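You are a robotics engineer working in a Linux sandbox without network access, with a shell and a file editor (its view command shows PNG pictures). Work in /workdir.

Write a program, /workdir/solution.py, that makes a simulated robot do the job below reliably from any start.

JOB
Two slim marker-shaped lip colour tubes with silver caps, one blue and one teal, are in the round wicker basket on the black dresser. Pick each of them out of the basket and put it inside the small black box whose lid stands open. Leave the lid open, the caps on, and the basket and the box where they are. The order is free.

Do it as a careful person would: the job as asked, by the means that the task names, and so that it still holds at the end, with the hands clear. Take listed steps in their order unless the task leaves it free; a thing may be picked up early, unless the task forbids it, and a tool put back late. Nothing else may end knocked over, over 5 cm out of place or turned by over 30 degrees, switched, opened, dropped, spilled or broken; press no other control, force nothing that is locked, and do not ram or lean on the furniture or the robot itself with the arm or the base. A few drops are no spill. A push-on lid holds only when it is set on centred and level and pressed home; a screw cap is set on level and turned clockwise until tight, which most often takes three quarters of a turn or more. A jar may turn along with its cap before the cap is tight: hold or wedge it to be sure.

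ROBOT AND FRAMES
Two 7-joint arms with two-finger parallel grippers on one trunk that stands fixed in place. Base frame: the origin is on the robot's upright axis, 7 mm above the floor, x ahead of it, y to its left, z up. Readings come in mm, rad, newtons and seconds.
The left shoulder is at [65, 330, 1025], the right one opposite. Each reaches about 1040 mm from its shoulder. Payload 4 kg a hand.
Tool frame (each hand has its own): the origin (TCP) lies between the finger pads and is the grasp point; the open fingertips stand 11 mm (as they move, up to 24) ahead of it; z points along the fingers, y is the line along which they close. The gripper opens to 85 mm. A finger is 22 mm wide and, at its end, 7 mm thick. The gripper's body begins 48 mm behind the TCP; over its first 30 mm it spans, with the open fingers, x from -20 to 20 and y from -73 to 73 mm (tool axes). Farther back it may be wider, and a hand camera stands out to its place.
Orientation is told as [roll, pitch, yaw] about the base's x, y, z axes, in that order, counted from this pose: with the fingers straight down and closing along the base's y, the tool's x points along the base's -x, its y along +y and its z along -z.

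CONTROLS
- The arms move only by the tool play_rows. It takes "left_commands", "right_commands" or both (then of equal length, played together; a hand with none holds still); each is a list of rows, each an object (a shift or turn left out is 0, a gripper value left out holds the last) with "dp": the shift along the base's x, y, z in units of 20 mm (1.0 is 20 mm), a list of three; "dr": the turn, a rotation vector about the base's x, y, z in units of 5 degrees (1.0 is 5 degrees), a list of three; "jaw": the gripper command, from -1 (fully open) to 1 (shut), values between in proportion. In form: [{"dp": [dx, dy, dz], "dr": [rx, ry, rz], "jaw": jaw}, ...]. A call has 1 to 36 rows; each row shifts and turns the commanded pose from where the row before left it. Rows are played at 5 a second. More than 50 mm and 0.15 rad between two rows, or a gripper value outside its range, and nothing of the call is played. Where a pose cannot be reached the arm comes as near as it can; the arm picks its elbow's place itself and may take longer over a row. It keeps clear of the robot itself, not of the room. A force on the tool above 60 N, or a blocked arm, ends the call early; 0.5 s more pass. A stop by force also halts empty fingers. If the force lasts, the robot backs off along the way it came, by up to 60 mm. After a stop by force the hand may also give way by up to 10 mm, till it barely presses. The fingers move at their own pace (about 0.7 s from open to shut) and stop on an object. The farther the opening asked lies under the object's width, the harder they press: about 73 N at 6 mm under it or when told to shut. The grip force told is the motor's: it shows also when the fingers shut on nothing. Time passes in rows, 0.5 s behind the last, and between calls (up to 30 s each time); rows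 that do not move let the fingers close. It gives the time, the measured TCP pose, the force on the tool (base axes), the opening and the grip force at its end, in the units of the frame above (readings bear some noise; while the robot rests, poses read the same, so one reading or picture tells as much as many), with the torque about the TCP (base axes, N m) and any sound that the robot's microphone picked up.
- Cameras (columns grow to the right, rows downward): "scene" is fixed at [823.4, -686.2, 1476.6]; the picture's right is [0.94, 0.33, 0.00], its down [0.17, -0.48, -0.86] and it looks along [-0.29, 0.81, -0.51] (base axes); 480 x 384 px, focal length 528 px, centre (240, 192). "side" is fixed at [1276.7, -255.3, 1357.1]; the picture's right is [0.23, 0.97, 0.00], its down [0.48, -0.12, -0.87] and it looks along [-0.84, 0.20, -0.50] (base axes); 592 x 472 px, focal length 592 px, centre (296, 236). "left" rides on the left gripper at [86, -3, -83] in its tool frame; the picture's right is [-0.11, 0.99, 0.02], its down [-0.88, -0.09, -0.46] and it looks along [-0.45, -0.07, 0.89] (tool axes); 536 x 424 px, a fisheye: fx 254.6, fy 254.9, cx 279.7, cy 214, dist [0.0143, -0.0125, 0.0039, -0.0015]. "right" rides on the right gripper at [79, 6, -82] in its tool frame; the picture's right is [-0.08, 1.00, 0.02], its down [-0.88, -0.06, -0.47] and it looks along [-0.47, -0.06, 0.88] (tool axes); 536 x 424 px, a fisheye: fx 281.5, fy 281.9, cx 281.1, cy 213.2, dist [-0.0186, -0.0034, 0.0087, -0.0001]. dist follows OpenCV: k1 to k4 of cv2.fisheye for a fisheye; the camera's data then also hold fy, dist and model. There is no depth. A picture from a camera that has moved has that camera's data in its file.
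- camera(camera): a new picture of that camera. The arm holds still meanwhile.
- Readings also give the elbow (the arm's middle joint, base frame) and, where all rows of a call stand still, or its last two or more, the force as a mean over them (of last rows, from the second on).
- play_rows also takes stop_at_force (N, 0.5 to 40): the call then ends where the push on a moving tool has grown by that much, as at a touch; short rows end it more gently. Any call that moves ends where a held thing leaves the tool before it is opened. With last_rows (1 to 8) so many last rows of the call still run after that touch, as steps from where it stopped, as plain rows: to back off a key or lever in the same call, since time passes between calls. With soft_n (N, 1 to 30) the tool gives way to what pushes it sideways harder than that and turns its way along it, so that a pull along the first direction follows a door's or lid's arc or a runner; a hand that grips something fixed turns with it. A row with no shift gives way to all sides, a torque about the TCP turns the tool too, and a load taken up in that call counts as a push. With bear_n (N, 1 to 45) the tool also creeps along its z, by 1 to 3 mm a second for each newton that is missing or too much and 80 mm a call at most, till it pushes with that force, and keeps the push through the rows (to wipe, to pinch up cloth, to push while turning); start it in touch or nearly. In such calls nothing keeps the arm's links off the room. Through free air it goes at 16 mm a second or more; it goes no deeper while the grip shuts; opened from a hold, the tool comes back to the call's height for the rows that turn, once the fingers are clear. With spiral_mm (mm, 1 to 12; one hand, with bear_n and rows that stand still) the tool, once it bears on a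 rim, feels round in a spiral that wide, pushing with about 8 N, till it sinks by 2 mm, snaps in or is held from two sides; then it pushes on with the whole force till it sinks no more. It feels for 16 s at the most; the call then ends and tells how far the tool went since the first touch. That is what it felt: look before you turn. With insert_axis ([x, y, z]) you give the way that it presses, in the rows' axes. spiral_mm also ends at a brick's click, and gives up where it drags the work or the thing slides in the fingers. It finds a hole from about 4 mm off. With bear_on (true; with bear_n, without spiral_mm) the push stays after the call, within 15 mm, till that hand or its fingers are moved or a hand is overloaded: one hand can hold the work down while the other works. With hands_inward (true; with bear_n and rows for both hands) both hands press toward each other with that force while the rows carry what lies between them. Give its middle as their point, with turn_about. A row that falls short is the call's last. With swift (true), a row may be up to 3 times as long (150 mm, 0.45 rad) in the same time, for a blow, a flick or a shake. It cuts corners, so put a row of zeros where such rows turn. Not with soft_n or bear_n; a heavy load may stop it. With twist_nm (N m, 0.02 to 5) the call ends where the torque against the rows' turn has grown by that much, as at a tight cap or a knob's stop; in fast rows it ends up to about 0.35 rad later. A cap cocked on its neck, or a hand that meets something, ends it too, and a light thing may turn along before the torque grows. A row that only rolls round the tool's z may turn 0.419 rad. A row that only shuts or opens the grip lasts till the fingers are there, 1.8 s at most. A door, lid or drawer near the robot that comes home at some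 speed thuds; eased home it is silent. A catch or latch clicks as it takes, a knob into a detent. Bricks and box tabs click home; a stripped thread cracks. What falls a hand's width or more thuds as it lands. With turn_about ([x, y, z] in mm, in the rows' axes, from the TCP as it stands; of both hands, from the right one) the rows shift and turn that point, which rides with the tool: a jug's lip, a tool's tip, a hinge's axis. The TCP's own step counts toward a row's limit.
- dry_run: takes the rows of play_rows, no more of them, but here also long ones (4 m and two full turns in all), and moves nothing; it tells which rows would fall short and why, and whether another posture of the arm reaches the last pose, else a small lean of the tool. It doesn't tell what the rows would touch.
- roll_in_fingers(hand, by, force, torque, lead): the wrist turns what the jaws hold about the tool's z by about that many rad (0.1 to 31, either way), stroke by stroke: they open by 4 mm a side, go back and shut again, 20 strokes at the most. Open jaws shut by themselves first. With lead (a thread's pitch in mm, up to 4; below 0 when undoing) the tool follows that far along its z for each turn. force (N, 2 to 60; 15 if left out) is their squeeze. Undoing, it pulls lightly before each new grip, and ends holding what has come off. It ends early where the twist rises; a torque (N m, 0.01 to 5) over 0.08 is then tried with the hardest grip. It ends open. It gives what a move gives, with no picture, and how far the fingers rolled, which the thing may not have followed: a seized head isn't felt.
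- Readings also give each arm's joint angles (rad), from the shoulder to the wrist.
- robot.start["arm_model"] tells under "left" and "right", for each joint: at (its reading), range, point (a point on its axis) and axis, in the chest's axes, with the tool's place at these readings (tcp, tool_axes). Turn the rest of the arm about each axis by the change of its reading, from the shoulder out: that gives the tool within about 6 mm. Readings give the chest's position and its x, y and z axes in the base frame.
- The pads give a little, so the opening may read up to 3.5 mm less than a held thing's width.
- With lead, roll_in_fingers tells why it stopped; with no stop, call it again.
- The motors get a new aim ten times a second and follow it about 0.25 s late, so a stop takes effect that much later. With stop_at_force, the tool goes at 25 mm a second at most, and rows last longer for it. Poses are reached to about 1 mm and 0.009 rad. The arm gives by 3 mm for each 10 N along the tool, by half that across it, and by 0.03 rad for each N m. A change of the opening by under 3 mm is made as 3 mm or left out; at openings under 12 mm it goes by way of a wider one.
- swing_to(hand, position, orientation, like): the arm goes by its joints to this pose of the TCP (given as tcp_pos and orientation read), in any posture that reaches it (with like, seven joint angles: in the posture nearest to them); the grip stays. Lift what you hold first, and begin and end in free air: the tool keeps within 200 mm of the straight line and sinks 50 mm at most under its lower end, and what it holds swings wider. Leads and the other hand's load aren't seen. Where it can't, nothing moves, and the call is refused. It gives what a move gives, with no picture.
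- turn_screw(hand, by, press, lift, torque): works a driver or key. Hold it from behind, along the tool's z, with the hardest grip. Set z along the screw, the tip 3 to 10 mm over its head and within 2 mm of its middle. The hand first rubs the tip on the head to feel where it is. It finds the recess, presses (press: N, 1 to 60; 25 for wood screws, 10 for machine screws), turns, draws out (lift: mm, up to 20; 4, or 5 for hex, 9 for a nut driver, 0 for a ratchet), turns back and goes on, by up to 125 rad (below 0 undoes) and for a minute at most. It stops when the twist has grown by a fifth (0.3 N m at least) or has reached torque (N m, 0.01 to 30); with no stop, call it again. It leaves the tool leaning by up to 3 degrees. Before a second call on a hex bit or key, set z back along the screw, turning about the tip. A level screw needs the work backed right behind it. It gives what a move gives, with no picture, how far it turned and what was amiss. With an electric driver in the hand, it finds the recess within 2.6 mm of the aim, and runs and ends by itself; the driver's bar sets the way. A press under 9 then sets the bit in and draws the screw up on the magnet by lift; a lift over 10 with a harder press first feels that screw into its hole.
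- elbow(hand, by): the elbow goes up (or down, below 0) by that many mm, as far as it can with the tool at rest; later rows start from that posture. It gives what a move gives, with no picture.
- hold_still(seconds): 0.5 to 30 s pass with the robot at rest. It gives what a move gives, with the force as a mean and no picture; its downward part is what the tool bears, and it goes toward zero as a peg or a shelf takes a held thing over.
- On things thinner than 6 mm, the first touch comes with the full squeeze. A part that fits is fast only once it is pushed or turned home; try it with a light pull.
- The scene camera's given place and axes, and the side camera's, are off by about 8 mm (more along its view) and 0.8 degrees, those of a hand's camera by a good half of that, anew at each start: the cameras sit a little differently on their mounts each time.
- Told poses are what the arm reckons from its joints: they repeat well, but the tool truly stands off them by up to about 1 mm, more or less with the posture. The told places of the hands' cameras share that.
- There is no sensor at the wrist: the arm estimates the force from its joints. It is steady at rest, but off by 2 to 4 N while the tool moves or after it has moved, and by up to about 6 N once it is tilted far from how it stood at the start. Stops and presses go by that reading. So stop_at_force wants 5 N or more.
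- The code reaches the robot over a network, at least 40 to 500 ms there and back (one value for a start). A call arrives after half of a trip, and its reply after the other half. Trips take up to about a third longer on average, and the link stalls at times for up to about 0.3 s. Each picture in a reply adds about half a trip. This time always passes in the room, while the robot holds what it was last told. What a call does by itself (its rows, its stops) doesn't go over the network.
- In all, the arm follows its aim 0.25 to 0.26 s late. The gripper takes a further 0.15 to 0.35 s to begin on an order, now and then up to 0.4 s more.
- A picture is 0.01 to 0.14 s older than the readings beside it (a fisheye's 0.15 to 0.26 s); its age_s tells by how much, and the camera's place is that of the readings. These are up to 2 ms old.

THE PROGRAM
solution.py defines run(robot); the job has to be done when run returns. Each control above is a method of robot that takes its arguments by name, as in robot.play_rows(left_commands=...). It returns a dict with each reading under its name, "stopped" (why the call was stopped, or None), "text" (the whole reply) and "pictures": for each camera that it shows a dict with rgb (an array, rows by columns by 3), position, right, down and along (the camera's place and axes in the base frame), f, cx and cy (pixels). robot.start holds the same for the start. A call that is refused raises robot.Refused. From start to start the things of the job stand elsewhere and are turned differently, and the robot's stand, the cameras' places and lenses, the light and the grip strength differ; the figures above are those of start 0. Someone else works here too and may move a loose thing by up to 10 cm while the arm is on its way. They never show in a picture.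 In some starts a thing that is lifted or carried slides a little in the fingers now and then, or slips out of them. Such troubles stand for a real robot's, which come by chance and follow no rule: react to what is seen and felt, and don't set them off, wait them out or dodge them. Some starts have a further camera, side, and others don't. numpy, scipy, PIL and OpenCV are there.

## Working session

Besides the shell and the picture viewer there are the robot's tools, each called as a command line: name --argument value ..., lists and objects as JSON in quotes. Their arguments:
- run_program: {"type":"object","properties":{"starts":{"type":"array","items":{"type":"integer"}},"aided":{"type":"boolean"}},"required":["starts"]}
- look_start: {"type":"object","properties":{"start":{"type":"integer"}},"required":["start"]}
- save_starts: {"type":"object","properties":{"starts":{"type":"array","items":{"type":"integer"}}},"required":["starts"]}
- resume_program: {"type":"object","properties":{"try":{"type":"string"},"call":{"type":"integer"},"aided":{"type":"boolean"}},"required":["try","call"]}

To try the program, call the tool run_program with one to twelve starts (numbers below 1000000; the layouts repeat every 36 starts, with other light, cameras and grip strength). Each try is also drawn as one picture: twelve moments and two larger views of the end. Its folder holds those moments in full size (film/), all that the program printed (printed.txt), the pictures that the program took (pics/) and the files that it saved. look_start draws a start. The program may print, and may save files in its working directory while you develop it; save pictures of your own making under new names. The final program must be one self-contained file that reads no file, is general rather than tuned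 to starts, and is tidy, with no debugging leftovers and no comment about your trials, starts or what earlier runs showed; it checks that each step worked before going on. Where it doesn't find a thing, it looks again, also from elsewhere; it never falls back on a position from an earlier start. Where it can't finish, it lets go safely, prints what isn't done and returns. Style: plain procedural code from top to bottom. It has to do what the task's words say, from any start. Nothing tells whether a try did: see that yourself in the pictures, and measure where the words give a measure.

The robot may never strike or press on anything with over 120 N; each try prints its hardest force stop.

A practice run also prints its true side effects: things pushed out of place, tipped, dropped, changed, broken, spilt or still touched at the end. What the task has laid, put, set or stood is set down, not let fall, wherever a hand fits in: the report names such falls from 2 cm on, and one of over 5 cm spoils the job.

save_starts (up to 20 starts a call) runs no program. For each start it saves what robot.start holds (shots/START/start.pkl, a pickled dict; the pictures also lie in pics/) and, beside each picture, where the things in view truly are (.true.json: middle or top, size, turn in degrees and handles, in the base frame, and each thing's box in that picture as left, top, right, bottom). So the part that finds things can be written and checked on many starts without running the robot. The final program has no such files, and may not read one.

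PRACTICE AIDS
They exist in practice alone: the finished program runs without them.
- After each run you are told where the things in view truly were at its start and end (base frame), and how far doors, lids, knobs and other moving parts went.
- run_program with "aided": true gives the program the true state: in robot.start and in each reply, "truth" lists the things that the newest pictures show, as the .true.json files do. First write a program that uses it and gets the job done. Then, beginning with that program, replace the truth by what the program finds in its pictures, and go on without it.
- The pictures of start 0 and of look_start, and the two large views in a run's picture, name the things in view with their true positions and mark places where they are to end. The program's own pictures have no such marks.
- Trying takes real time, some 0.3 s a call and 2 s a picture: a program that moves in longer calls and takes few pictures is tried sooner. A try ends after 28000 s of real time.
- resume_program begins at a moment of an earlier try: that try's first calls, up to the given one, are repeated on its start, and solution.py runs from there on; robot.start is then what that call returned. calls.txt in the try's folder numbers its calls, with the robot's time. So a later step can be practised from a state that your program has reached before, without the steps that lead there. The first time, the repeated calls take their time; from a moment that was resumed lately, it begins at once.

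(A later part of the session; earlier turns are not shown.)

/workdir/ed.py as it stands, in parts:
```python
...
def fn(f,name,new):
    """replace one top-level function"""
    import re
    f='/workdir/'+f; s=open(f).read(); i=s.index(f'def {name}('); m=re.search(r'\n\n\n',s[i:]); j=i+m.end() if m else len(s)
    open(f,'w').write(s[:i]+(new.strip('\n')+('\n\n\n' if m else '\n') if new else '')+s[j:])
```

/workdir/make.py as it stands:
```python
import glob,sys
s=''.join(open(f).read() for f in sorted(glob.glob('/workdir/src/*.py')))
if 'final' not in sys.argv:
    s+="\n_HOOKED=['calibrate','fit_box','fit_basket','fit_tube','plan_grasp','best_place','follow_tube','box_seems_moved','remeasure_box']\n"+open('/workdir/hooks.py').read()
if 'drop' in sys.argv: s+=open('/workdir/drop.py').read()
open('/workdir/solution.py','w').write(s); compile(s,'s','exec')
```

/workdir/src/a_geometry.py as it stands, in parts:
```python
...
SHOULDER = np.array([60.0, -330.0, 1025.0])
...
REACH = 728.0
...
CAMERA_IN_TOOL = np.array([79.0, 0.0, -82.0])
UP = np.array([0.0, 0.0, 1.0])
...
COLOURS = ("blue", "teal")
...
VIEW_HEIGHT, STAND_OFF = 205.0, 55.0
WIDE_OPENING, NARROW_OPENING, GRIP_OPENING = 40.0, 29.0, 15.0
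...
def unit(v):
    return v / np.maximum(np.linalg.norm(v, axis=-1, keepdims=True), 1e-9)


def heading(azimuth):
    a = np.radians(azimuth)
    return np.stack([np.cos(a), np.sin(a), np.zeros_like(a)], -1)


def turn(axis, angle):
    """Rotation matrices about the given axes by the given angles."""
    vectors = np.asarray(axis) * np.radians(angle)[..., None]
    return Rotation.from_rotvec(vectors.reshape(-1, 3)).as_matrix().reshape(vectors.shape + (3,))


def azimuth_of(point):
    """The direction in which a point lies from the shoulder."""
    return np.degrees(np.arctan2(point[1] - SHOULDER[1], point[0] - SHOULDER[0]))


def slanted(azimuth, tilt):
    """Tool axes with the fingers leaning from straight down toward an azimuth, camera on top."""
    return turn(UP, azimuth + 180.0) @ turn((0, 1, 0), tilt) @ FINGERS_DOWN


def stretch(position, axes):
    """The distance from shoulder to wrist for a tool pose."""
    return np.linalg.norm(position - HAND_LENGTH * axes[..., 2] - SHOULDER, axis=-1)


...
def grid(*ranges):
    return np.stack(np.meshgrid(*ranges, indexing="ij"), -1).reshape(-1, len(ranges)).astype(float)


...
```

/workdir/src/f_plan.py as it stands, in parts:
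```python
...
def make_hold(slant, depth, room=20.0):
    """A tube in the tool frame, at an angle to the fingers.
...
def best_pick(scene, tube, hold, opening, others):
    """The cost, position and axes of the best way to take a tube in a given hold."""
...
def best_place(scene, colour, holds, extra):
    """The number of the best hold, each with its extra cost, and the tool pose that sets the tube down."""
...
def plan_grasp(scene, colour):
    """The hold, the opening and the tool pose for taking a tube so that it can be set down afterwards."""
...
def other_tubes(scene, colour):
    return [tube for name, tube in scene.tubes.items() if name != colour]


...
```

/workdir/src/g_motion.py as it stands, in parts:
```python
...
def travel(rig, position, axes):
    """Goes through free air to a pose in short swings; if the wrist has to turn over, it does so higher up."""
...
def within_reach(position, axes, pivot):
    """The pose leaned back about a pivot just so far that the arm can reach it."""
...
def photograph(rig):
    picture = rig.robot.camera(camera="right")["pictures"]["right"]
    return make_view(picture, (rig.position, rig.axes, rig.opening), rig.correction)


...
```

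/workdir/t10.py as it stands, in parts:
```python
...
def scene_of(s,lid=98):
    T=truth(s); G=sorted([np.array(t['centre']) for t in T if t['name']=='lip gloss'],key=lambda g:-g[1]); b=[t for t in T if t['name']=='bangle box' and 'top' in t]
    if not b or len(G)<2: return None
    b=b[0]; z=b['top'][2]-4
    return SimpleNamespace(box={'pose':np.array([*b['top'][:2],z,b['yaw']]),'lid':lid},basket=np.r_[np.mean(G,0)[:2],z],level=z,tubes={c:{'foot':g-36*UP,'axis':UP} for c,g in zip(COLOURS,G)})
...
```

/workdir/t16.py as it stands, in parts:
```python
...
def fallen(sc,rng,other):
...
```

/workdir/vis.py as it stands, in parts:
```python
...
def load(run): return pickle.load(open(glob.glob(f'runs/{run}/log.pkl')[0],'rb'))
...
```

```bash
cd /workdir && for f in src/g_*.py src/h_*.py; do echo "#### $f"; cat $f; done; cat hooks.py drop.py
```

```text
#### src/g_motion.py
# ---------------------------------------------------------------- moving and looking

def note(rig, reading):
    rig.position = np.array(reading["right_tcp_pos"], float)
    rig.axes = Rotation.from_euler("xyz", reading["right_orientation"]).as_matrix() @ FINGERS_DOWN
    rig.opening, rig.squeeze = reading["right_opening"], reading["right_gripper_force"]
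    rig.joints, rig.stopped = reading["right_joint angles"], reading.get("stopped")


def way_to(rig, position, axes):
    """The shift and the rotation vector that lead from the tool's pose to another."""
    return position - rig.position, np.degrees(Rotation.from_matrix(axes @ rig.axes.T).as_rotvec())


def is_at(rig, position, axes, tolerance=4.0):
    shift, twist = way_to(rig, position, axes)
    return np.linalg.norm(shift) < tolerance and np.linalg.norm(twist) < tolerance / 2


def glide(rig, position, axes, step=30.0, **stops):
    """Moves the tool in a straight line, so many mm a row."""
    shift, twist = way_to(rig, position, axes)
    count = int(np.clip(np.ceil(max(np.linalg.norm(shift) / step, np.linalg.norm(twist) / 6)), 1, 34))
    row = {"dp": (shift / count / 20).tolist(), "dr": (twist / count / 5).tolist()}
    note(rig, rig.robot.play_rows(right_commands=[row] * count + [{"dp": [0, 0, 0]}] * 2, **stops))


def move(rig, position, axes, step=30.0, **stops):
    """Glides to a pose and makes sure that the tool got there."""
    glide(rig, position, axes, step, **stops)
    if not rig.stopped and not is_at(rig, position, axes, 1.8):
        glide(rig, position, axes, step, **stops)
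    if not is_at(rig, position, axes):
        raise Trouble(rig.stopped or "the arm fell short of its aim")


def swing(rig, position, axes):
    """Goes by the joints to a pose with the elbow up, or else in a straight line."""
    angles = Rotation.from_matrix(axes @ FINGERS_DOWN).as_euler("xyz")
    try:
        note(rig, rig.robot.swing_to(hand="right", position=position.tolist(), orientation=angles.tolist(),
                                     like=postures(position[None], axes[None])[0].tolist()))
    except rig.robot.Refused:
        glide(rig, position, axes)
    if rig.stopped:
        raise Trouble(rig.stopped)


def travel(rig, position, axes):
    """Goes through free air to a pose in short swings; if the wrist has to turn over, it does so higher up."""
    way = [within_reach(point, turned, point)
           for point, turned in zip(*poses_between((rig.position, rig.axes), (position, axes), 40))]
    steps = np.abs(np.diff(np.vstack([rig.joints, postures(*map(np.array, zip(*way)))]), axis=0)).max(1)
    if steps.max() < 1.6:
        progress = np.cumsum(steps + np.linalg.norm(position - rig.position) / len(way) / 400)
        for mark in np.linspace(0, progress[-1], int(progress[-1] / 0.8) + 2)[1:]:
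            swing(rig, *way[np.abs(progress - mark).argmin()])
    else:
        up_and_back = 100 * UP - 60 * heading(azimuth_of(position))
        start, goal = rig.position + up_and_back, position + up_and_back
        glide(rig, *within_reach(start, rig.axes, start))
        swing(rig, *within_reach(goal, axes, goal))
        swing(rig, position, axes)
    note(rig, rig.robot.hold_still(seconds=0.6))
    if not is_at(rig, position, axes):
        move(rig, position, axes)


def set_opening(rig, opening):
    note(rig, rig.robot.play_rows(right_commands=[{"jaw": 1 - 2 * opening / 85}]))


def is_holding(rig):
    return rig.squeeze > 6 and 12 < rig.opening < 23


def within_reach(position, axes, pivot):
    """The pose leaned back about a pivot just so far that the arm can reach it."""
    for angle in np.arange(0, 30, 0.5):
        lean = turn(heading(azimuth_of(pivot) - 90), angle)
        leaned = pivot + lean @ (position - pivot), lean @ axes
        if stretch(*leaned) < REACH:
            break
    return leaned


def photograph(rig):
    picture = rig.robot.camera(camera="right")["pictures"]["right"]
    return make_view(picture, (rig.position, rig.axes, rig.opening), rig.correction)


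def look_at(rig, target, angle, back, roll=0.0):
    """A picture of a place on the dresser from above, from so far back at an angle to the arm's direction."""
    azimuth = azimuth_of(target) + angle
    distance, tilt = grid(back + np.arange(-60, 200, 10), np.arange(15, 66, 2.5)).T
    axes = slanted(azimuth, tilt) @ turn(UP, roll)
    positions = target - distance[:, None] * heading(azimuth) + (VIEW_HEIGHT + 0.5 * abs(roll)) * UP
    sight = np.einsum("ki,kij->kj", target + 45 * UP - positions, axes) - CAMERA_IN_TOOL
    off_centre = np.degrees(np.arccos(unit(sight) @ unit(np.array([-0.42, 0, 0.9]))))
    span = stretch(positions, axes)
    costs = np.abs(distance - back) / 8 + off_centre ** 2 / 30 + np.abs(span - np.clip(span, 340, REACH - 10)) * 5
    travel(rig, positions[costs.argmin()], axes[costs.argmin()])
    return photograph(rig)


#### src/h_job.py
# ---------------------------------------------------------------- finding the things

def withdraw_left_hand(robot):
    """Draws the idle hand back from the fan and then aside, out of the right arm's way."""
    x, y, _ = robot.start["left_tcp_pos"]
    for shift in (np.array([min(210 - x, 0), 0, 0]), np.array([0, max(220 - y, 0), 0])):
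        count = int(np.ceil(np.linalg.norm(shift) / 30))
        if count:
            robot.play_rows(left_commands=[{"dp": (shift / count / 20).tolist()}] * count)


def survey(rig):
    """Wide views of the room, from the hand and from the fixed cameras."""
    views = []
    for azimuth in (-20.0, 45.0):
        travel(rig, SURVEY_POSITION, slanted(azimuth, 52.0))
        views.append(photograph(rig))
    for name in ("scene", "side"):
        if name in rig.robot.start["pictures"]:
            views.append(make_view(rig.robot.camera(camera=name)["pictures"][name]))
    return views


def view_basket(rig, place, shift=0.0):
    return [look_at(rig, place, angle + shift, back) for angle, back in ((48, 140), (12, 45), (-22, 130))]


def view_box(rig, place):
    return [look_at(rig, place, angle, back) for angle, back in ((-25, 90), (35, 60))]


def find_basket(rig, wide, level):
    """The basket's middle and a view of it from above."""
    for place in best_places(lambda centres: rough_basket_score(wide, centres), 3):
        view = look_at(rig, place, 15, 60)
        basket = fit_basket([view], place, level)
        if basket is not None:
            return basket, view
    raise Trouble("the basket was not found")


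def find_box(rig, wide, basket):
    """A view from above that shows the box, and the box's rough place."""
    near = lambda centres: ramp(-np.linalg.norm(centres - basket, axis=1), -600, -350)
    beside = basket + 240 * heading(azimuth_of(basket) - 75)
    for attempt in range(4):
        places = best_places(lambda centres: rough_box_score(wide, centres) * near(centres), 2)
        place = (places[0], beside, places[0], places[1])[attempt]
        wide = wide + [look_at(rig, place, 35, 30)]
        box = fit_box(wide[-1:], place, DRESSER_NOMINAL + np.arange(-18, 19, 6), 200)
        if box is not None:
            return np.r_[box["pose"][:2], DRESSER_NOMINAL], wide[-1]
    raise Trouble("the box was not found")


def measure_scene(rig):
    """Finds the basket and the box, calibrates the hand camera on them and measures the box."""
    for _ in range(3):
        wide = survey(rig)
        try:
            basket, above_basket = find_basket(rig, wide, DRESSER_NOMINAL)
            place, above_box = find_box(rig, wide + [above_basket], basket)
        except Trouble as trouble:
            print(trouble, "- looking again")
            continue
        views = [above_box] + [look_at(rig, place, *how) for how in ((0, 60, -50), (0, 60, 50), (-20, 40))]
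        basket_views = view_basket(rig, basket)
        rig.correction = calibrate(views + basket_views)
        box = fit_box(views, place, DRESSER_NOMINAL + np.arange(-25, 26, 5), 130)
        if box is not None:
            level = box["pose"][2]
            return SimpleNamespace(box=box, basket=np.r_[basket[:2], level], level=level, tubes={}), basket_views
    raise Trouble("the basket and the box were not both found")


def measure_tubes(scene, views, place):
    """Looks for the tubes whose places aren't known; a fallen one is fitted again with the other as an obstacle."""
    missing = [colour for colour in COLOURS if colour not in scene.tubes]
    for colour in missing:
        tube = fit_tube(scene, views, colour, place)
        if tube is not None:
            scene.tubes[colour] = tube
    for colour in missing:
        if colour in scene.tubes and not is_upright(scene.tubes[colour]):
            scene.tubes[colour] = fit_tube(scene, views, colour, place) or scene.tubes[colour]


def find_tubes(rig, scene, views, shift):
    """Measures the tubes that aren't in the box: first in the basket, then all along the way to the box."""
    for colour in still_to_do(scene):
        scene.tubes.pop(colour, None)
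    box = scene.box["pose"][:3]
    between = (scene.basket + box) / 2
    behind = between + 110 * heading(azimuth_of(box) + 20)
    for place, angle in ((None, shift), (between, 0), (None, 24), (box, -15), (behind, 10), (2 * box - between, 0)):
        views = views or view_basket(rig, scene.basket if place is None else place, angle)
        if place is None:
            basket = fit_basket(views[1:2], scene.basket, scene.level)
            place = scene.basket = scene.basket if basket is None else basket
        measure_tubes(scene, views, place)
        if len(scene.tubes) == len(COLOURS):
            return
        views = None


def update_box(scene, box):
    """Takes over a new measurement of the box; the tubes in it have gone along."""
    (old_origin, old_axes), (origin, axes) = box_frame(scene.box["pose"]), box_frame(box["pose"])
    change = axes @ old_axes.T
    for colour, tube in scene.tubes.items():
        if is_in_box(scene, tube):
            scene.tubes[colour] = {"foot": origin + change @ (tube["foot"] - old_origin), "axis": change @ tube["axis"]}
    scene.box = box


def inspect_box(rig, scene):
    """Measures the box anew, and checks that the tubes put into it are there."""
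    placed_tubes = [colour for colour in COLOURS if colour not in still_to_do(scene)]
    views = view_box(rig, scene.box["pose"][:3])
    update_box(scene, fit_box(views, scene.box["pose"][:3], [scene.level], 190) or scene.box)
    for colour in placed_tubes:
        tube = follow_tube(views, colour, scene.tubes.pop(colour), 0.4)
        if tube is not None:
            scene.tubes[colour] = tube
    measure_tubes(scene, views, scene.box["pose"][:3])


# ---------------------------------------------------------------- taking and setting down

def pick(rig, scene, colour):
    """Grips a tube; returns how it lies in the hand."""
    hold, opening, position, axes = plan_grasp(scene, colour)
    ready = position - STAND_OFF * axes[:, 2]
    travel(rig, *within_reach(np.r_[ready[:2], scene.level + VIEW_HEIGHT], axes, ready + 60 * UP))
    set_opening(rig, opening)
    move(rig, *within_reach(ready, axes, ready), 10, stop_at_force=16)
    tube = follow_tube([photograph(rig)], colour, scene.tubes[colour], 0.2)
    if tube is None:
        raise Trouble(f"the {colour} tube is no longer where it was")
    position = position + tube["foot"] - scene.tubes[colour]["foot"]
    on_ground = position[2] < scene.level + 36
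    move(rig, position + 6 * on_ground * UP, axes, 10, stop_at_force=14)
    if follow_tube([photograph(rig)], colour, tube, 0.15) is None:
        raise Trouble(f"the {colour} tube is not between the fingers")
    if on_ground:
        glide(rig, position - 7 * UP, axes, 2, stop_at_force=7)
        if rig.stopped:
            glide(rig, rig.position + 3 * UP, rig.axes)
    set_opening(rig, GRIP_OPENING)
    if not is_holding(rig):
        raise Trouble(f"the fingers missed the {colour} tube")
    del scene.tubes[colour]
    photograph(rig)
    return dict(hold, foot=(tube["foot"] - rig.position) @ rig.axes * (1, 0, 1))


def carry_to(rig, hold, position, axes, height):
    """Brings the tool with the held tube to a height over a pose."""
    position = np.r_[position[:2], height]
    position, axes = within_reach(position, axes, position + axes @ hold["foot"])
    if np.linalg.norm(way_to(rig, position, axes)[1]) > 70:
        travel(rig, position, axes)
    else:
        move(rig, position, axes, 22)
    if not is_holding(rig):
        raise Trouble("the tube slipped out of the fingers")


def carrying_height(scene, hold, stations):
    """The height of the tool at which the hand and the tube clear everything on a way over these poses."""
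    legs = [poses_between(start, goal, 12) for start, goal in zip(stations, stations[1:])]
    positions, axes = [np.concatenate(part) for part in zip(*legs)]
    points = np.vstack(hand_parts(2 * TUBE_RADIUS) + [along_tube(hold)])
    for height in scene.level + np.arange(VIEW_HEIGHT, 300, 6):
        positions[:, 2] = height
        if clearance(scene, points, positions, axes, scene.tubes.values()).min() > 36:
            break
    return height


def box_seems_moved(view, box):
    """Whether a view that should show the box's rim or latch in their places fails to."""
    origin, axes = box_frame(box["pose"])
    rim = origin + ring(1, 0, 40).clip(-0.7, 0.7) / 0.7 * (BOX_X, BOX_Y, 0) @ axes.T + BOX_HEIGHT * UP
    in_view = np.isfinite(sample(view, "light", rim)).mean()
    rim_seen = climb(lambda poses: rim_score([view], poses), box["pose"], (1, 1, 0, 1), 3, 36)[1]
    latch = origin + lid_points(box["lid"], grid((-5, 0, 5), [LID_LENGTH], (0, 3, 6))) @ axes.T
    latch = sample(view, "gold", latch)
    if rim_seen > 0.3 * min(in_view / 0.75, 1) + 0.05 or (latch > 0.5).sum() >= 2:
        return False
    return in_view > 0.4 or np.isfinite(latch).all()


def lookout(scene):
    """A tool pose on the way from the basket at which the camera sees the box past the held tube."""
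    point = scene.box["pose"][:3] + 130 * unit(scene.basket - scene.box["pose"][:3])
    return point, slanted(azimuth_of(point) - 15, 35.0)


def remeasure_box(rig, scene):
    """Looks at the box from where the hand is; tells whether it has been moved."""
    box = fit_box([photograph(rig)], scene.box["pose"][:3], [scene.level], 190)
    if box is None:
        return False
    shift = box["pose"] - scene.box["pose"]
    if np.linalg.norm(shift[:2]) < 4 and abs((shift[3] + 90) % 180 - 90) < 4:
        return False
    update_box(scene, box)
    return True


def lower(rig, hold, position, axes):
    """Lowers the tube until it is felt to stand; tells whether it got down to the floor."""
    spot = position + axes @ hold["foot"]
    height = lambda: (rig.position + rig.axes @ hold["foot"] - spot)[2]
    glide(rig, *within_reach(position + 14 * UP, axes, spot + 14 * UP), 8, stop_at_force=9)
    for force in (5, 9):
        if is_holding(rig) and 4 < height() < 30:
            glide(rig, position - 7 * UP, axes, 2.5, stop_at_force=force)
    if not is_holding(rig):
        raise Trouble("the tube slipped out of the fingers")
    return height() < 15


def set_down(rig, scene, colour, hold):
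    """Carries the held tube to the box, sets it on the floor there and lets it go."""
    for attempt in range(5):
        _, position, axes = best_place(scene, colour, [hold], [0])
        stations = [(rig.position, rig.axes), lookout(scene)]
        high = carrying_height(scene, hold, stations + [(position, axes)])
        for station in stations:
            carry_to(rig, hold, *station, high)
        if remeasure_box(rig, scene):
            continue
        for height in (high, position[2] + BOX_HEIGHT + 18):
            carry_to(rig, hold, position, axes, height)
            doubt = box_seems_moved(photograph(rig), scene.box) and attempt < 2
            if doubt:
                break
        if not doubt and lower(rig, hold, position, axes):
            photograph(rig)
            set_opening(rig, NARROW_OPENING)
            scene.tubes[colour] = {"foot": position + axes @ hold["foot"], "axis": axes @ hold["axis"]}
            return
    raise Trouble(f"the {colour} tube could not be lowered into the box")


def put_back(rig, scene, hold, position, axes):
    """Sets the held tube down where it was taken, or else straight below, and lets it go."""
    stations = [(rig.position, rig.axes), (position, axes)]
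    high = carrying_height(scene, hold, stations)
    try:
        for station in stations:
            carry_to(rig, hold, *station, high)
    except Trouble:
        position, axes = np.r_[rig.position[:2], position[2]], rig.axes
    glide(rig, position - 5 * UP, axes, 8, stop_at_force=8)
    set_opening(rig, NARROW_OPENING)


def transfer(rig, scene, colour):
    """Moves one tube into the box."""
    hold = pick(rig, scene, colour)
    source = rig.position, rig.axes
    try:
        set_down(rig, scene, colour, hold)
    finally:
        if is_holding(rig):
            put_back(rig, scene, hold, *source)


def rise(rig, scene):
    """Lifts the hand straight up until it is clear of everything, and opens it."""
    for lift in (45, 250):
        height = min(rig.position[2] + lift, scene.level + VIEW_HEIGHT)
        if height > rig.position[2] + 5:
            position = np.r_[rig.position[:2], height]
            glide(rig, *within_reach(position, rig.axes, position), 12 if lift < 50 else 30)
    set_opening(rig, 85)


def do_job(rig):
    """Moves the tubes one by one until both are seen in the box; returns those that aren't."""
    withdraw_left_hand(rig.robot)
    scene, views = measure_scene(rig)
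    failures = dict.fromkeys(COLOURS, 0)
    for _ in range(10):
        find_tubes(rig, scene, views, 8 * (sum(failures.values()) % 3))
        views = None
        ready = {c: scene.tubes[c] for c in still_to_do(scene) if c in scene.tubes}
        if not ready:
            break
        colour = min(ready, key=lambda c: (failures[c] // 2, not is_upright(ready[c]),
                                           np.linalg.norm(ready[c]["foot"] - SHOULDER)))
        try:
            transfer(rig, scene, colour)
        except Trouble as trouble:
            print(f"Moving the {colour} tube failed: {trouble}")
            failures[colour] += 1
        rise(rig, scene)
        inspect_box(rig, scene)
        if not still_to_do(scene):
            break
    return still_to_do(scene)


def run(robot):
    rig = SimpleNamespace(robot=robot, correction=np.zeros(6))
    note(rig, robot.start)
    try:
        left_over = do_job(rig)
    except (Trouble, robot.Refused) as trouble:
        print(trouble)
        left_over = COLOURS
    for colour in left_over:
        print(f"Not done: the {colour} tube was not seen inside the box.")
    if not left_over:
        print("Done: both tubes are inside the box.")


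# ---- development hooks
import pickle as _pickle, time as _time, traceback as _tb, sys as _sys
_LOG = []; _TXT = []; _T = {}
def _f(x):
    if isinstance(x, dict): return '{' + ' '.join(f'{k}={_f(v)}' for k, v in x.items() if k != 'rgb') + '}'
    if isinstance(x, np.ndarray) and x.shape == (3, 3):
        z = x[:, 2]; return f'<az{np.degrees(np.arctan2(z[1], z[0])):.0f} t{np.degrees(np.arccos(-z[2])):.0f}>'
    if isinstance(x, (list, tuple, np.ndarray)): return '[' + ' '.join(_f(v) for v in x) + ']'
    if isinstance(x, (float, np.floating)): return f'{x:.2f}' if abs(x) < 3 else f'{x:.1f}'
    return str(x)
class _Proxy:
    def __init__(s, r): s.r = r; s.start = r.start; s.Refused = r.Refused; s.last = r.start; s.n = 0
    def __getattr__(s, name):
        def call(**kw):
            who = '/'.join(f.name for f in _tb.extract_stack()[-7:-1] if f.name not in ('w', 'run', '<listcomp>', '<module>', 'do_job'))
            try: r = getattr(s.r, name)(**kw)
            except s.Refused as e: _TXT.append(f'REFUSED {name} {who} {e}'); raise
            s.n += 1
            if name == 'camera':
                p = dict(r['pictures'][kw['camera']]); p['rgb'] = cv2.imencode('.png', p['rgb'])[1]
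                R = Rotation.from_euler('xyz', s.last['right_orientation']).as_matrix() @ FINGERS_DOWN
                tr = [t for t in r.get('truth', []) if t['name'] in ('lip gloss', 'lip gloss cap', 'wicker basket', 'bangle box', 'bangle box lid')]
                _LOG.append(dict(n=s.n, tag=who, cam=kw['camera'], pic=p, pose=(np.array(s.last['right_tcp_pos']), R), opening=s.last['right_opening'], truth=tr))
                _TXT.append(f'{s.n} PIC#{len(_LOG) - 1} {kw["camera"]} {who} ' + ' '.join(f"{t['name'][-5:]}{_f([int(v) for v in t.get('centre', t.get('top'))])}t{t.get('tilt')}" for t in tr if t['name'] in ('lip gloss', 'bangle box', 'wicker basket')))
            else:
                s.last = r; R = Rotation.from_euler('xyz', r['right_orientation']).as_matrix() @ FINGERS_DOWN
                _TXT.append(f'{s.n} {r["time_s"]:.0f}s {name} {who} {_f(r["right_tcp_pos"])}{_f(R)} o{r["right_opening"]} g{r["right_gripper_force"]} F{_f(r["right_wrist_force"])} q{_f(r["right_joint angles"])} {(r["stopped"] or "")[:90]}')
            return r
        return call
def _wrap(name):
    fn = globals()[name]
    def w(*a, **k):
        t = _time.time(); r = fn(*a, **k)
        _TXT.append(f'   = {name} {" ".join(x for x in a if isinstance(x, str))} {_f(r)} ({_time.time() - t:.1f}s)')
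        _RES.append((name, len(_LOG), [x for x in a if isinstance(x, str)], _pickle.loads(_pickle.dumps(r))))
        return r
    globals()[name] = w
_RES = []
for _n in _HOOKED: _wrap(_n)
_run = run
def run(robot):
    try: _run(_Proxy(robot))
    except Exception: print(_tb.format_exc()[-600:]); _TXT.append(_tb.format_exc())
    finally:
        _pickle.dump(_LOG, open('log.pkl', 'wb')); _pickle.dump(_RES, open('res.pkl', 'wb')); open('log.txt', 'w').write('\n'.join(_TXT) + '\n')

_set_down = set_down; _dropped = set()
def set_down(rig, scene, colour, hold):
    if colour not in _dropped and is_upright({'axis': rig.axes @ hold['axis']}):
        _dropped.add(colour); rng = np.random.default_rng(int(abs(rig.robot.start['right_tcp_pos'][0]) * 10 + scene.level) + len(_dropped))
        p = rig.position + rng.uniform(20, 70) * UP
        glide(rig, *within_reach(p, turn(heading(np.array(rng.uniform(0, 360))), 16.0) @ rig.axes, p))
        set_opening(rig, 30); glide(rig, *within_reach(p + 70 * UP, rig.axes, p + 70 * UP)); set_opening(rig, 15)
        raise Trouble('test drop')
    _set_down(rig, scene, colour, hold)
```

```bash
cd /workdir && ls runs | tail -12; tail -14 runs/009_start109/log.txt | cut -c1-260; echo; tail -14 runs/009_start111/log.txt | cut -c1-260; cat rep.py; cat lg.sh; cat t16.py; cat ed.py
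```

```text
007_start86
007_start90
007_start97
007_start98
008_start108
008_start110
008_start113
008_start97
009_start109
009_start111
009_start112
009_start115
109 200s hold_still inspect_box/view_box/look_at/travel [757.3 29.4 1069.0]<az-1 t43> o85.2 g0.1 F[2.30 2.30 -1.60] q[0.65 0.77 0.03 0.89 0.51 0.91 -0.84] 
110 PIC#23 right inspect_box/view_box/look_at/photograph gloss[647 243 905]t0 e box[846 31 868]tNone gloss[643 211 878]t90 e box[846 31 891]t0 asket[670 204 912]t0
111 202s swing_to inspect_box/view_box/look_at/travel/swing [776.8 12.2 1068.8]<az19 t42> o84.8 g0.1 F[1.90 1.30 -1.70] q[0.48 0.72 -0.01 0.99 0.18 0.70 -0.24] 
112 205s swing_to inspect_box/view_box/look_at/travel/swing [794.5 -3.9 1068.6]<az37 t42> o85.2 g0.1 F[4.1 2.50 -2.50] q[0.34 0.76 -0.01 0.92 -0.29 0.77 0.45] 
113 207s swing_to inspect_box/view_box/look_at/travel/swing [816.0 -23.7 1069.3]<az59 t43> o85.2 g0.1 F[0.40 2.00 -0.50] q[0.19 0.98 0.01 0.47 -0.59 1.21 0.92] 
114 208s hold_still inspect_box/view_box/look_at/travel [816.0 -23.6 1069.4]<az59 t43> o85.2 g0.1 F[0.40 2.00 -0.50] q[0.19 0.98 0.01 0.47 -0.59 1.21 0.92] 
115 PIC#24 right inspect_box/view_box/look_at/photograph gloss[647 243 905]t0 e box[846 31 868]tNone gloss[643 211 878]t90 e box[846 31 891]t0 asket[670 204 912]t0
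   = fit_box  {pose=[846.8 28.4 864.0 242.6] lid=98.0 score=0.72 lids=[0.46 1.46] red=0.76} (0.2s)
   = fit_tube teal None (0.0s)
116 211s swing_to find_tubes/view_basket/look_at/travel/swing [751.0 42.0 1069.6]<az86 t55> o85.2 g0.0 F[3.7 -0.10 -2.50] q[0.16 1.08 -0.05 0.41 -0.88 1.41 1.31] 
117 213s swing_to find_tubes/view_basket/look_at/travel/swing [698.4 94.9 1068.6]<az101 t68> o85.2 g0.0 F[1.60 0.80 -1.50] q[0.19 1.23 -0.06 0.30 -1.14 1.58 1.68] 
118 214s hold_still find_tubes/view_basket/look_at/travel [698.6 94.7 1069.1]<az101 t68> o85.2 g0.1 F[1.90 0.80 -1.90] q[0.19 1.23 -0.06 0.30 -1.14 1.58 1.68] 
119 215s play_rows find_tubes/view_basket/look_at/travel/move/glide [696.9 94.8 1068.4]<az103 t66> o85.2 g0.1 F[1.40 1.20 -0.80] q[0.21 1.32 -0.04 0.06 -1.12 1.66 1.48] 
120 216s play_rows find_tubes/view_basket/look_at/travel/move/glide [696.1 94.4 1068.4]<az103 t66> o85.2 g0.1 F[1.90 0.60 -1.10] q[0.21 1.32 -0.04 0.05 -1.12 1.67 1.47] 

114 225s hold_still inspect_box/view_box/look_at/travel [815.6 -56.5 1064.4]<az-7 t43> o85.2 g0.0 F[1.00 0.40 -0.80] q[0.51 0.83 0.02 0.78 0.49 0.95 -0.81] 
115 PIC#23 right inspect_box/view_box/look_at/photograph gloss[712 172 876]t90 e box[905 -70 865]tNone gloss[759 131 902]t0 e box[905 -70 889]t0 asket[722 150 909]t0
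116 228s swing_to inspect_box/view_box/look_at/travel/swing [831.2 -80.4 1064.5]<az14 t43> o85.2 g0.1 F[1.40 -0.10 -1.10] q[0.34 0.75 0.00 0.95 0.10 0.68 -0.17] 
117 231s swing_to inspect_box/view_box/look_at/travel/swing [844.0 -98.7 1063.9]<az30 t44> o85.2 g0.0 F[0.50 -0.40 -1.80] q[0.19 0.79 -0.02 0.90 -0.30 0.74 0.46] 
118 233s swing_to inspect_box/view_box/look_at/travel/swing [861.5 -123.5 1064.1]<az52 t45> o85.2 g0.0 F[1.30 -0.30 -1.30] q[0.05 1.00 -0.01 0.46 -0.60 1.17 0.95] 
119 234s hold_still inspect_box/view_box/look_at/travel [861.6 -123.5 1064.4]<az52 t45> o85.2 g0.0 F[1.30 -0.40 -1.40] q[0.05 1.00 -0.01 0.46 -0.60 1.17 0.95] 
120 PIC#24 right inspect_box/view_box/look_at/photograph gloss[712 172 876]t90 e box[905 -70 865]tNone gloss[759 131 902]t0 e box[905 -70 889]t0
   = fit_box  {pose=[904.5 -68.1 859.1 57.5] lid=100.0 score=0.94 lids=[1.44 0.44] red=0.72} (0.2s)
   = fit_tube teal None (2.7s)
121 239s swing_to find_tubes/view_basket/look_at/travel/swing [795.3 -31.8 1064.5]<az80 t56> o85.2 g0.2 F[2.30 -0.50 -1.80] q[0.07 1.11 -0.00 0.37 -0.95 1.42 1.32] 
122 241s swing_to find_tubes/view_basket/look_at/travel/swing [741.2 42.7 1064.0]<az95 t69> o85.2 g0.0 F[2.20 1.10 -3.2] q[0.11 1.25 -0.08 0.27 -1.14 1.55 1.72] 
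123 242s hold_still find_tubes/view_basket/look_at/travel [741.4 42.4 1064.0]<az95 t69> o85.2 g0.1 F[2.10 1.20 -3.3] q[0.11 1.25 -0.08 0.27 -1.14 1.55 1.72] 
124 244s play_rows find_tubes/view_basket/look_at/travel/move/glide [738.8 41.5 1063.6]<az97 t67> o85.2 g0.1 F[2.20 1.60 -3.1] q[0.12 1.34 -0.03 0.04 -1.16 1.64 1.52] 
125 245s play_rows find_tubes/view_basket/look_at/travel/move/glide [737.1 41.6 1063.0]<az97 t67> o85.2 g0.2 F[1.40 1.30 -2.80] q[0.12 1.34 -0.01 0.02 -1.16 1.65 1.48] 
from dev import *
import sys,re
def true_tubes(l):
    G=[t for t in l['truth'] if t['name']=='lip gloss']; C=[np.array(t['centre']) for t in l['truth'] if t['name']=='lip gloss cap']; out=[]
    for g in G:
        c=np.array(g['centre']); k=[x for x in C if 40<np.linalg.norm(x-c)<49]
        a=unit(k[0]-c) if k else (UP if not g.get('tilt') else None)
        if g.get('tilt')==0: a=UP
        out.append((c,a,g.get('tilt')))
    return out
if __name__=='__main__':
  for d in sorted(glob.glob(f'runs/{sys.argv[1]}*'),key=lambda d:int(d.split('start')[1])):
    L,R,c=run_data(d.split('/')[1]); s=int(d.split('start')[1]); txt=open(d+'/log.txt').read()
    o=f'{s}({s%36})'
    boxes={tuple(t['top']) for l in L for t in l['truth'] if t['name']=='bangle box' and 'top' in t}
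    bas={tuple(t['centre']) for l in L for t in l['truth'] if t['name']=='wicker basket'}
    if len(boxes)>1: o+=f' BOXMOVED{sorted(boxes)}'
    if len(bas)>1: o+=f' BASKETMOVED{sorted(bas)}'
    be=[];te=[];sc=[];bs=[]
    for name,n,a,r in R:
        tr=[t for l in L[max(n-4,0):n] for t in l['truth']]
        if name=='fit_box' and r is not None and n>8:
            b=[t for t in tr if t['name']=='bangle box' and 'top' in t]
            if b: be.append(np.r_[r['pose'][:3]+[0,0,4]-b[-1]['top'],wrap(r['pose'][3]-b[-1]['yaw'])]); bs.append(r['score'])
        if name=='fit_box' and r is None: o+=f' nobox@{n}'
        if name=='fit_tube':
            if r is None: o+=f' no{a[0]}@{n}'; continue
            G=[t for t in tr if t['name']=='lip gloss']; sc.append(r['score'])
            if G:
                g=min(G,key=lambda t:np.linalg.norm(r['foot']+36*r['axis']-t['centre'])); e=r['foot']+36*r['axis']-g['centre']; te.append(e)
                tl=np.degrees(np.arccos(r['axis'][2]))
                if np.linalg.norm(e[:2])>3.5 or abs(tl-g['tilt'])>3 or g['tilt']>3: o+=f' T@{n}{e.round().astype(int)} t{tl:.0f}/{g["tilt"]}'
        if name in('box_seems_moved','remeasure_box') and r: o+=f' {name}@{n}'
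        if name=='follow_tube' and r is None: o+=f' nofollow@{n}'
    mx=lambda E:np.array(E)[np.abs(E).argmax(0),range(len(E[0]))].round(1) if len(E) else None
    o+=f' box{mx(be)} {min(bs,default=0):.2f} tube{mx(te)} {min(sc,default=0):.2f}'
    o+=' '+' '.join(sorted(set(re.findall(r'REFUSED \S+|left the tool|Traceback',txt))))
    print(re.sub(r' +',' ',o),'|',open(d+'/printed.txt').read().replace('Done: both tubes are inside the box.','ok').strip().replace('\n','; ').replace('Moving the ','').replace(' tube failed','')[-300:])
#!/bin/bash
# lg.sh RUN from to : compact log
awk -v a=$2 -v b=$3 '{ if ($1+0>0) n=$1+0; if (n>=a && n<=b) print }' runs/$1/log.txt | grep -v hold_still | sed -E 's/ q\[[^]]*\]//; s/e box\[[^]]*\]t(None|0)//g; s/asket\[[^]]*\]t0//; s/(measure_scene|transfer|set_down|find_tubes|inspect_box|view_box|view_basket|look_at)\///g; s/play_rows //; s/right //; s/\/photograph//; s/ +/ /g' | cut -c1-200
from t10 import *
import multiprocessing as mp
def fallen(sc,rng,other):
    kind=rng.random()
    while True:
        az=rng.uniform(0,360)
        if kind<.65:
            a=heading(np.array(az)); mid=sc.basket+np.r_[rng.uniform(-25,25,2),BASKET_FLOOR+9]; foot=mid-49*a
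        else:
            th=np.radians(rng.uniform(22,75)); a=np.sin(th)*heading(np.array(az))+np.cos(th)*UP
            foot=sc.basket+np.r_[rng.uniform(-50,50,2),BASKET_FLOOR+9*np.sin(th)]
        P=foot+np.linspace(0,98,15)[:,None]*a
        ends=np.vstack([P[k]+9*np.cos(t)*unit(np.cross(a,UP))+9*np.sin(t)*unit(np.cross(a,np.cross(a,UP))) for k in(0,-1) for t in np.arange(0,6.28,.5)])
        d=basket_distance(ends,sc.basket)
        if d.min()<-2.5 or (np.hypot(*(ends-sc.basket)[:,:2].T)>BASKET_FOOT+.358*(ends[:,2]-sc.level)).any(): continue
        if kind>=.65 and d[13:].min()>1: continue
        if other and tube_distance(P,other).min()<9: continue
        return {'foot':foot,'axis':a}
def trial(arg):
    s,k=arg; rng=np.random.default_rng(s*100+k); sc=scene_of(s)
    if sc is None: return None
    c,o=sorted(COLOURS,key=lambda c:np.linalg.norm(sc.tubes[c]['foot']-SHOULDER))
    hold,_,p,R=plan_grasp(sc,o); _,P,A=best_place(sc,o,[hold],[0]); sc.tubes[o]={'foot':P+A@hold['foot'],'axis':UP}
    sc.tubes[c]=t=fallen(sc,rng,None); tilt=np.degrees(np.arccos(t['axis'][2])); rel=wrap(np.degrees(np.arctan2(t['axis'][1],t['axis'][0]))-azimuth_of(sc.basket))
    out=''; t0=time.time()
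    try: hold,op,p,R=plan_grasp(sc,c)
    except Trouble: return s,tilt,rel,'FAIL',''
    g=clearance(sc,np.vstack(hand_parts(op)[2:]),p[None],R[None],[])[0]; out='tight' if g<1.5 else ''
    _,P,A=best_place(sc,c,[hold],[0]); lean=np.degrees(np.arccos(min(1,(A@hold['axis'])[2])))
    return s,tilt,rel,out+f'L{lean:.0f}',f"s{hold['slant']:.0f} h{np.degrees(np.arccos(-A[2,2])):.0f} {time.time()-t0:.0f}s"
if __name__=='__main__':
    B=(2,4,8,16,21,24,27,29,30,35)
    r=[x for x in mp.Pool(2).map(trial,[(s,k) for s in range(36) for k in range(1 if s in B else 4)],1) if x]
    from collections import Counter
    for fam in 'AB':
        for ly in (True,False): print(fam,'lying' if ly else 'lean',dict(Counter(x[3] for x in r if (x[0] in B)==(fam=='B') and (x[1]>80)==ly)))
    print([(x[0],int(x[1]),int(x[2]),x[3]) for x in r if 'FAIL' in x[3]])
    print('; '.join(f'{x[2]:.0f} {x[3]} {x[4]}' for x in sorted(r,key=lambda x:x[2])[::3] if x[1]>80))
def sub(f,a,b):
    f='/workdir/'+f; s=open(f).read(); assert s.count(a)==1,(f,a,s.count(a)); open(f,'w').write(s.replace(a,b))
def fn(f,name,new):
    """replace one top-level function"""
    import re
    f='/workdir/'+f; s=open(f).read(); i=s.index(f'def {name}('); m=re.search(r'\n\n\n',s[i:]); j=i+m.end() if m else len(s)
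    open(f,'w').write(s[:i]+(new.strip('\n')+('\n\n\n' if m else '\n') if new else '')+s[j:])
```

```bash
cd /workdir && python3 rep.py 009 2>&1 | cut -c1-220 | tail -50
```

```text
109(1) BASKETMOVED[(669.0, 204.0, 912.0), (670.0, 204.0, 912.0)] noblue@17 noteal@25 box[ 1. -2.7 -0. -0.4] 0.69 tube[ 2.2 -1.3 -1.5] 1.91  | blue: test drop; teal: test drop; the arm fell short of its aim; Not done: the
111(3) BASKETMOVED[(722.0, 150.0, 909.0), (723.0, 151.0, 909.0)] noblue@17 T@20[-1 4 -2] t90/90 T@20[-1 4 -2] t90/90 noteal@25 box[-0.7 1.9 -1.9 -0.5] 0.91 tube[-1.1 4. -2.5] 1.83 left the tool | blue: test drop; teal: t
112(4) noblue@17 noteal@37 box[-1.9 1.1 -0.7 -0.3] 0.87 tube[-0.7 -1.7 -1.9] 1.79  | blue: test drop; teal: test drop; ok
115(7) noblue@17 noteal@37 box[-1. 1.3 0.6 0.5] 0.69 tube[-0.7 0.6 -1.9] 1.84 left the tool | blue: test drop; teal: test drop; ok
```

```bash
cd /workdir && cat > /tmp/e.py <<'E'
import sys; sys.path.insert(0,'/workdir')
from ed import *
fn('src/g_motion.py','look_at','''
def look_at(rig, target, angle, back, roll=0.0):
    """A picture of a place on the dresser from above, from so far back at an angle to the arm's direction."""
    angles, distance, tilt = grid(angle * np.linspace(0.4, 1, 7), back + np.arange(-60, 200, 10),
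                                  np.arange(15, 63, 2.5)).T
    azimuth = azimuth_of(target) + angles
    axes = slanted(azimuth, tilt) @ turn(UP, roll)
    positions = target - distance[:, None] * heading(azimuth) + (VIEW_HEIGHT + 0.5 * abs(roll)) * UP
    sight = np.einsum("ki,kij->kj", target + 45 * UP - positions, axes) - CAMERA_IN_TOOL
    off_centre = np.degrees(np.arccos(unit(sight) @ unit(np.array([-0.42, 0, 0.9]))))
    span = stretch(positions, axes)
    costs = np.abs(angles - angle) + np.abs(distance - back) / 8 + off_centre ** 2 / 30
    best = np.argmin(costs + 5 * np.abs(span - np.clip(span, 340, REACH - 10)))
    travel(rig, *within_reach(positions[best], axes[best], positions[best]))
    return photograph(rig)
''')
E
python3 /tmp/e.py; tail -5 src/g_motion.py | cat -A | tail -4; python3 make.py; cat t10.py | head -50; cat dev.py; diff <(sed -n '/def plan_turn/,/^$/p' plan_with_turn.txt) /dev/null | head -40
```

```text
    travel(rig, *within_reach(positions[best], axes[best], positions[best]))$
    return photograph(rig)$
$
$
from dev import *
from summ import truth
import sys
def scene_of(s,lid=98):
    T=truth(s); G=sorted([np.array(t['centre']) for t in T if t['name']=='lip gloss'],key=lambda g:-g[1]); b=[t for t in T if t['name']=='bangle box' and 'top' in t]
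    if not b or len(G)<2: return None
    b=b[0]; z=b['top'][2]-4
    return SimpleNamespace(box={'pose':np.array([*b['top'][:2],z,b['yaw']]),'lid':lid},basket=np.r_[np.mean(G,0)[:2],z],level=z,tubes={c:{'foot':g-36*UP,'axis':UP} for c,g in zip(COLOURS,G)})
if __name__=='__main__':
  for s in map(int,sys.argv[1:]):
    sc=scene_of(s)
    if sc is None: continue
    o=f'{s}'
    for c in sorted(COLOURS,key=lambda c:np.linalg.norm(sc.tubes[c]['foot']-SHOULDER)):
        t=time.time()
        try: hold,_,p,R=plan_grasp(sc,c)
        except Trouble as e: o+=f' | {e}'; continue
        oth=other_tubes(sc,c); g1=clearance(sc,np.vstack(hand_parts(40)),p[None],R[None],oth)[0]
        _,P,A=best_place(sc,c,[hold],[0]); g2=clearance(sc,np.vstack(hand_parts(29)),P[None],A[None],oth)[0]
        f=P+A@hold['foot']; sc.tubes[c]={'foot':f,'axis':UP}; O,B=box_frame(sc.box['pose'])
        az=lambda R,p:wrap(np.degrees(np.arctan2(R[1,2],R[0,2]))-azimuth_of(p))
        o+=f" | sl{hold['slant']:.0f} d{34-12*hold['cost']**.5:.0f} pick az{az(R,p):.0f} gap{g1:.0f} place {((f-O)@B)[:2].round()} az{az(A,P):.0f} gap{g2:.0f} st{stretch(P,A):.0f} t{time.time()-t:.1f}"
    print(o)
import glob,pickle,time,numpy as np
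exec(''.join(open(f).read() for f in sorted(glob.glob('/workdir/src/*.py'))))
np.set_printoptions(precision=2,suppress=True,linewidth=220)
def load(run): return pickle.load(open(glob.glob(f'/workdir/runs/{run}/log.pkl')[0],'rb'))
def mk(l,c=np.zeros(6)):
    if l['cam']!='right' or 'pose' not in l: return make_view(l['pic'])
    return make_view(l['pic'],(*l['pose'],l['opening']),c)
wrap=lambda a,m=360:(a+m/2)%m-m/2
def run_data(run):
    d=glob.glob(f'/workdir/runs/{run}')[0]; L=pickle.load(open(d+'/log.pkl','rb')); R=pickle.load(open(d+'/res.pkl','rb'))
    for l in L: l['pic']['rgb']=cv2.imdecode(l['pic']['rgb'],cv2.IMREAD_COLOR)
    c=[r[3] for r in R if r[0]=='calibrate']
    return L,R,(c[-1] if c else np.zeros(6))
def tile(ims,cols,out='pics/s.png',scale=1.0):
    ims=[cv2.resize(i,None,fx=scale,fy=scale,interpolation=cv2.INTER_AREA if scale<1 else cv2.INTER_CUBIC) for i in ims]
    while len(ims)%cols: ims.append(np.zeros_like(ims[0]))
    cv2.imwrite(out,np.vstack([np.hstack(ims[k:k+cols]) for k in range(0,len(ims),cols)]))
def bgr(v,g=0.7): return np.ascontiguousarray((255*(v['rgb'][...,::-1]/255.)**g).astype('u1'))
def dots(im,v,P,col=(0,255,0)):
    for u in project(v,P).reshape(-1,2): cv2.circle(im,(int(round(u[0])),int(round(u[1]))),0,col,-1)
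1,18d0
< def plan_turn(scene, colour):
<     """The opening and the tool pose at which shutting fingers swing a fallen tube into line with the arm."""
<     tube, others = scene.tubes[colour], other_tubes(scene, colour)
<     middle = along_tube(tube).mean(0)
<     choices = []
<     for angle in (-45.0, -30.0, -15.0, 15.0, 30.0, 45.0):
<         axis = turn(UP, angle) @ tube["axis"]
<         turned = {"foot": middle - TUBE_LENGTH / 2 * axis, "axis": axis}
<         cos, sin = np.abs(heading(angle)[:2])
<         opening, away = (2 * TUBE_RADIUS + 22 * sin) / cos + 9, axis @ heading(azimuth_of(middle))
<         for slant, room in grid(np.arange(-129, 130, 6), (-2, 1, 4)):
<             cost, position, axes = best_pick(scene, turned, make_hold(slant, 60, room), opening, others)
<             choices.append((cost - room - 20 * abs(away) - 5 * away, opening, position, axes))
<     best = min(choices, key=lambda choice: choice[0])
<     if not np.isfinite(best[0]):
<         raise Trouble(f"the hand finds no room to take the {colour} tube")
<     return best[1:]
< 
```

```bash
cd /workdir && cat > t28.py <<'E'
from t16 import *
def case(s,k):
    rng=np.random.default_rng(s*100+k); sc=scene_of(s)
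    if sc is None: return None
    c,o=sorted(COLOURS,key=lambda c:np.linalg.norm(sc.tubes[c]['foot']-SHOULDER))
    hold,_,p,R=plan_grasp(sc,o); _,P,A=best_place(sc,o,[hold],[0]); sc.tubes[o]={'foot':P+A@hold['foot'],'axis':UP}
    sc.tubes[c]=fallen(sc,rng,None); return sc,c
def mkcase(a): return a,case(*a)
def diag(x):
    (s,k),(sc,c)=x; t=sc.tubes[c]
    tilt=np.degrees(np.arccos(t['axis'][2])); rel=wrap(np.degrees(np.arctan2(t['axis'][1],t['axis'][0]))-azimuth_of(sc.basket))
    try: plan_grasp(sc,c); return None
    except Trouble: pass
    holds=[make_hold(*w) for w in grid(np.arange(-129, 130, 6), (46, 34, 26, 19), (4, 6.5, 20))]
    picks=[best_pick(sc,t,h,NARROW_OPENING,other_tubes(sc,c)) for h in holds]
    sl=sorted({int(h['slant']) for h,p in zip(holds,picks) if np.isfinite(p[0])})
    return f"{s},{k} D{np.linalg.norm((sc.basket-SHOULDER)[:2]):.0f} tilt{tilt:.0f} rel{rel:.0f} slants {sl}"
if __name__=='__main__':
    import os
    B=(2,4,8,16,21,24,27,29,30,35)
    if not os.path.exists('cases.pkl'):
        C=[x for x in mp.Pool(2).map(mkcase,[(s,k) for s in range(36) for k in range(1 if s in B else 4)],1) if x[1]]; pickle.dump(C,open('cases.pkl','wb'))
    C=pickle.load(open('cases.pkl','rb'))
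    for r in mp.Pool(2).map(diag,C,1):
        if r: print(r)
E
time python3 t28.py
```

```text
0,1 D757 tilt90 rel-114 slants []
1,1 D810 tilt64 rel88 slants []
3,1 D818 tilt90 rel-52 slants []
3,2 D818 tilt30 rel145 slants [-9, -3, 3, 9]
3,3 D818 tilt90 rel-94 slants []
13,0 D796 tilt26 rel-124 slants [-9, -3, 3, 9]
13,2 D796 tilt90 rel-155 slants []
17,1 D752 tilt90 rel-111 slants []
17,3 D752 tilt44 rel105 slants []
22,3 D796 tilt90 rel129 slants []
23,0 D801 tilt35 rel-178 slants [-27, -21, -15, -9, -3, 3, 9, 15, 21, 27]
23,2 D801 tilt57 rel83 slants []
25,1 D794 tilt90 rel128 slants []
25,3 D794 tilt90 rel83 slants [99, 105]
31,1 D804 tilt90 rel-74 slants []
33,0 D712 tilt49 rel-28 slants [-87, -81, -75, -69, -63, -57, 57, 63, 69, 75, 81, 87, 93, 99, 105]
33,1 D712 tilt90 rel-33 slants [-123, -111, -105, -99, -93, 93, 99, 105, 111, 117, 123]
33,2 D712 tilt90 rel175 slants [-93, -87, -81, -75]
real	2m53.960s
user	5m3.248s
sys	0m38.820s
```

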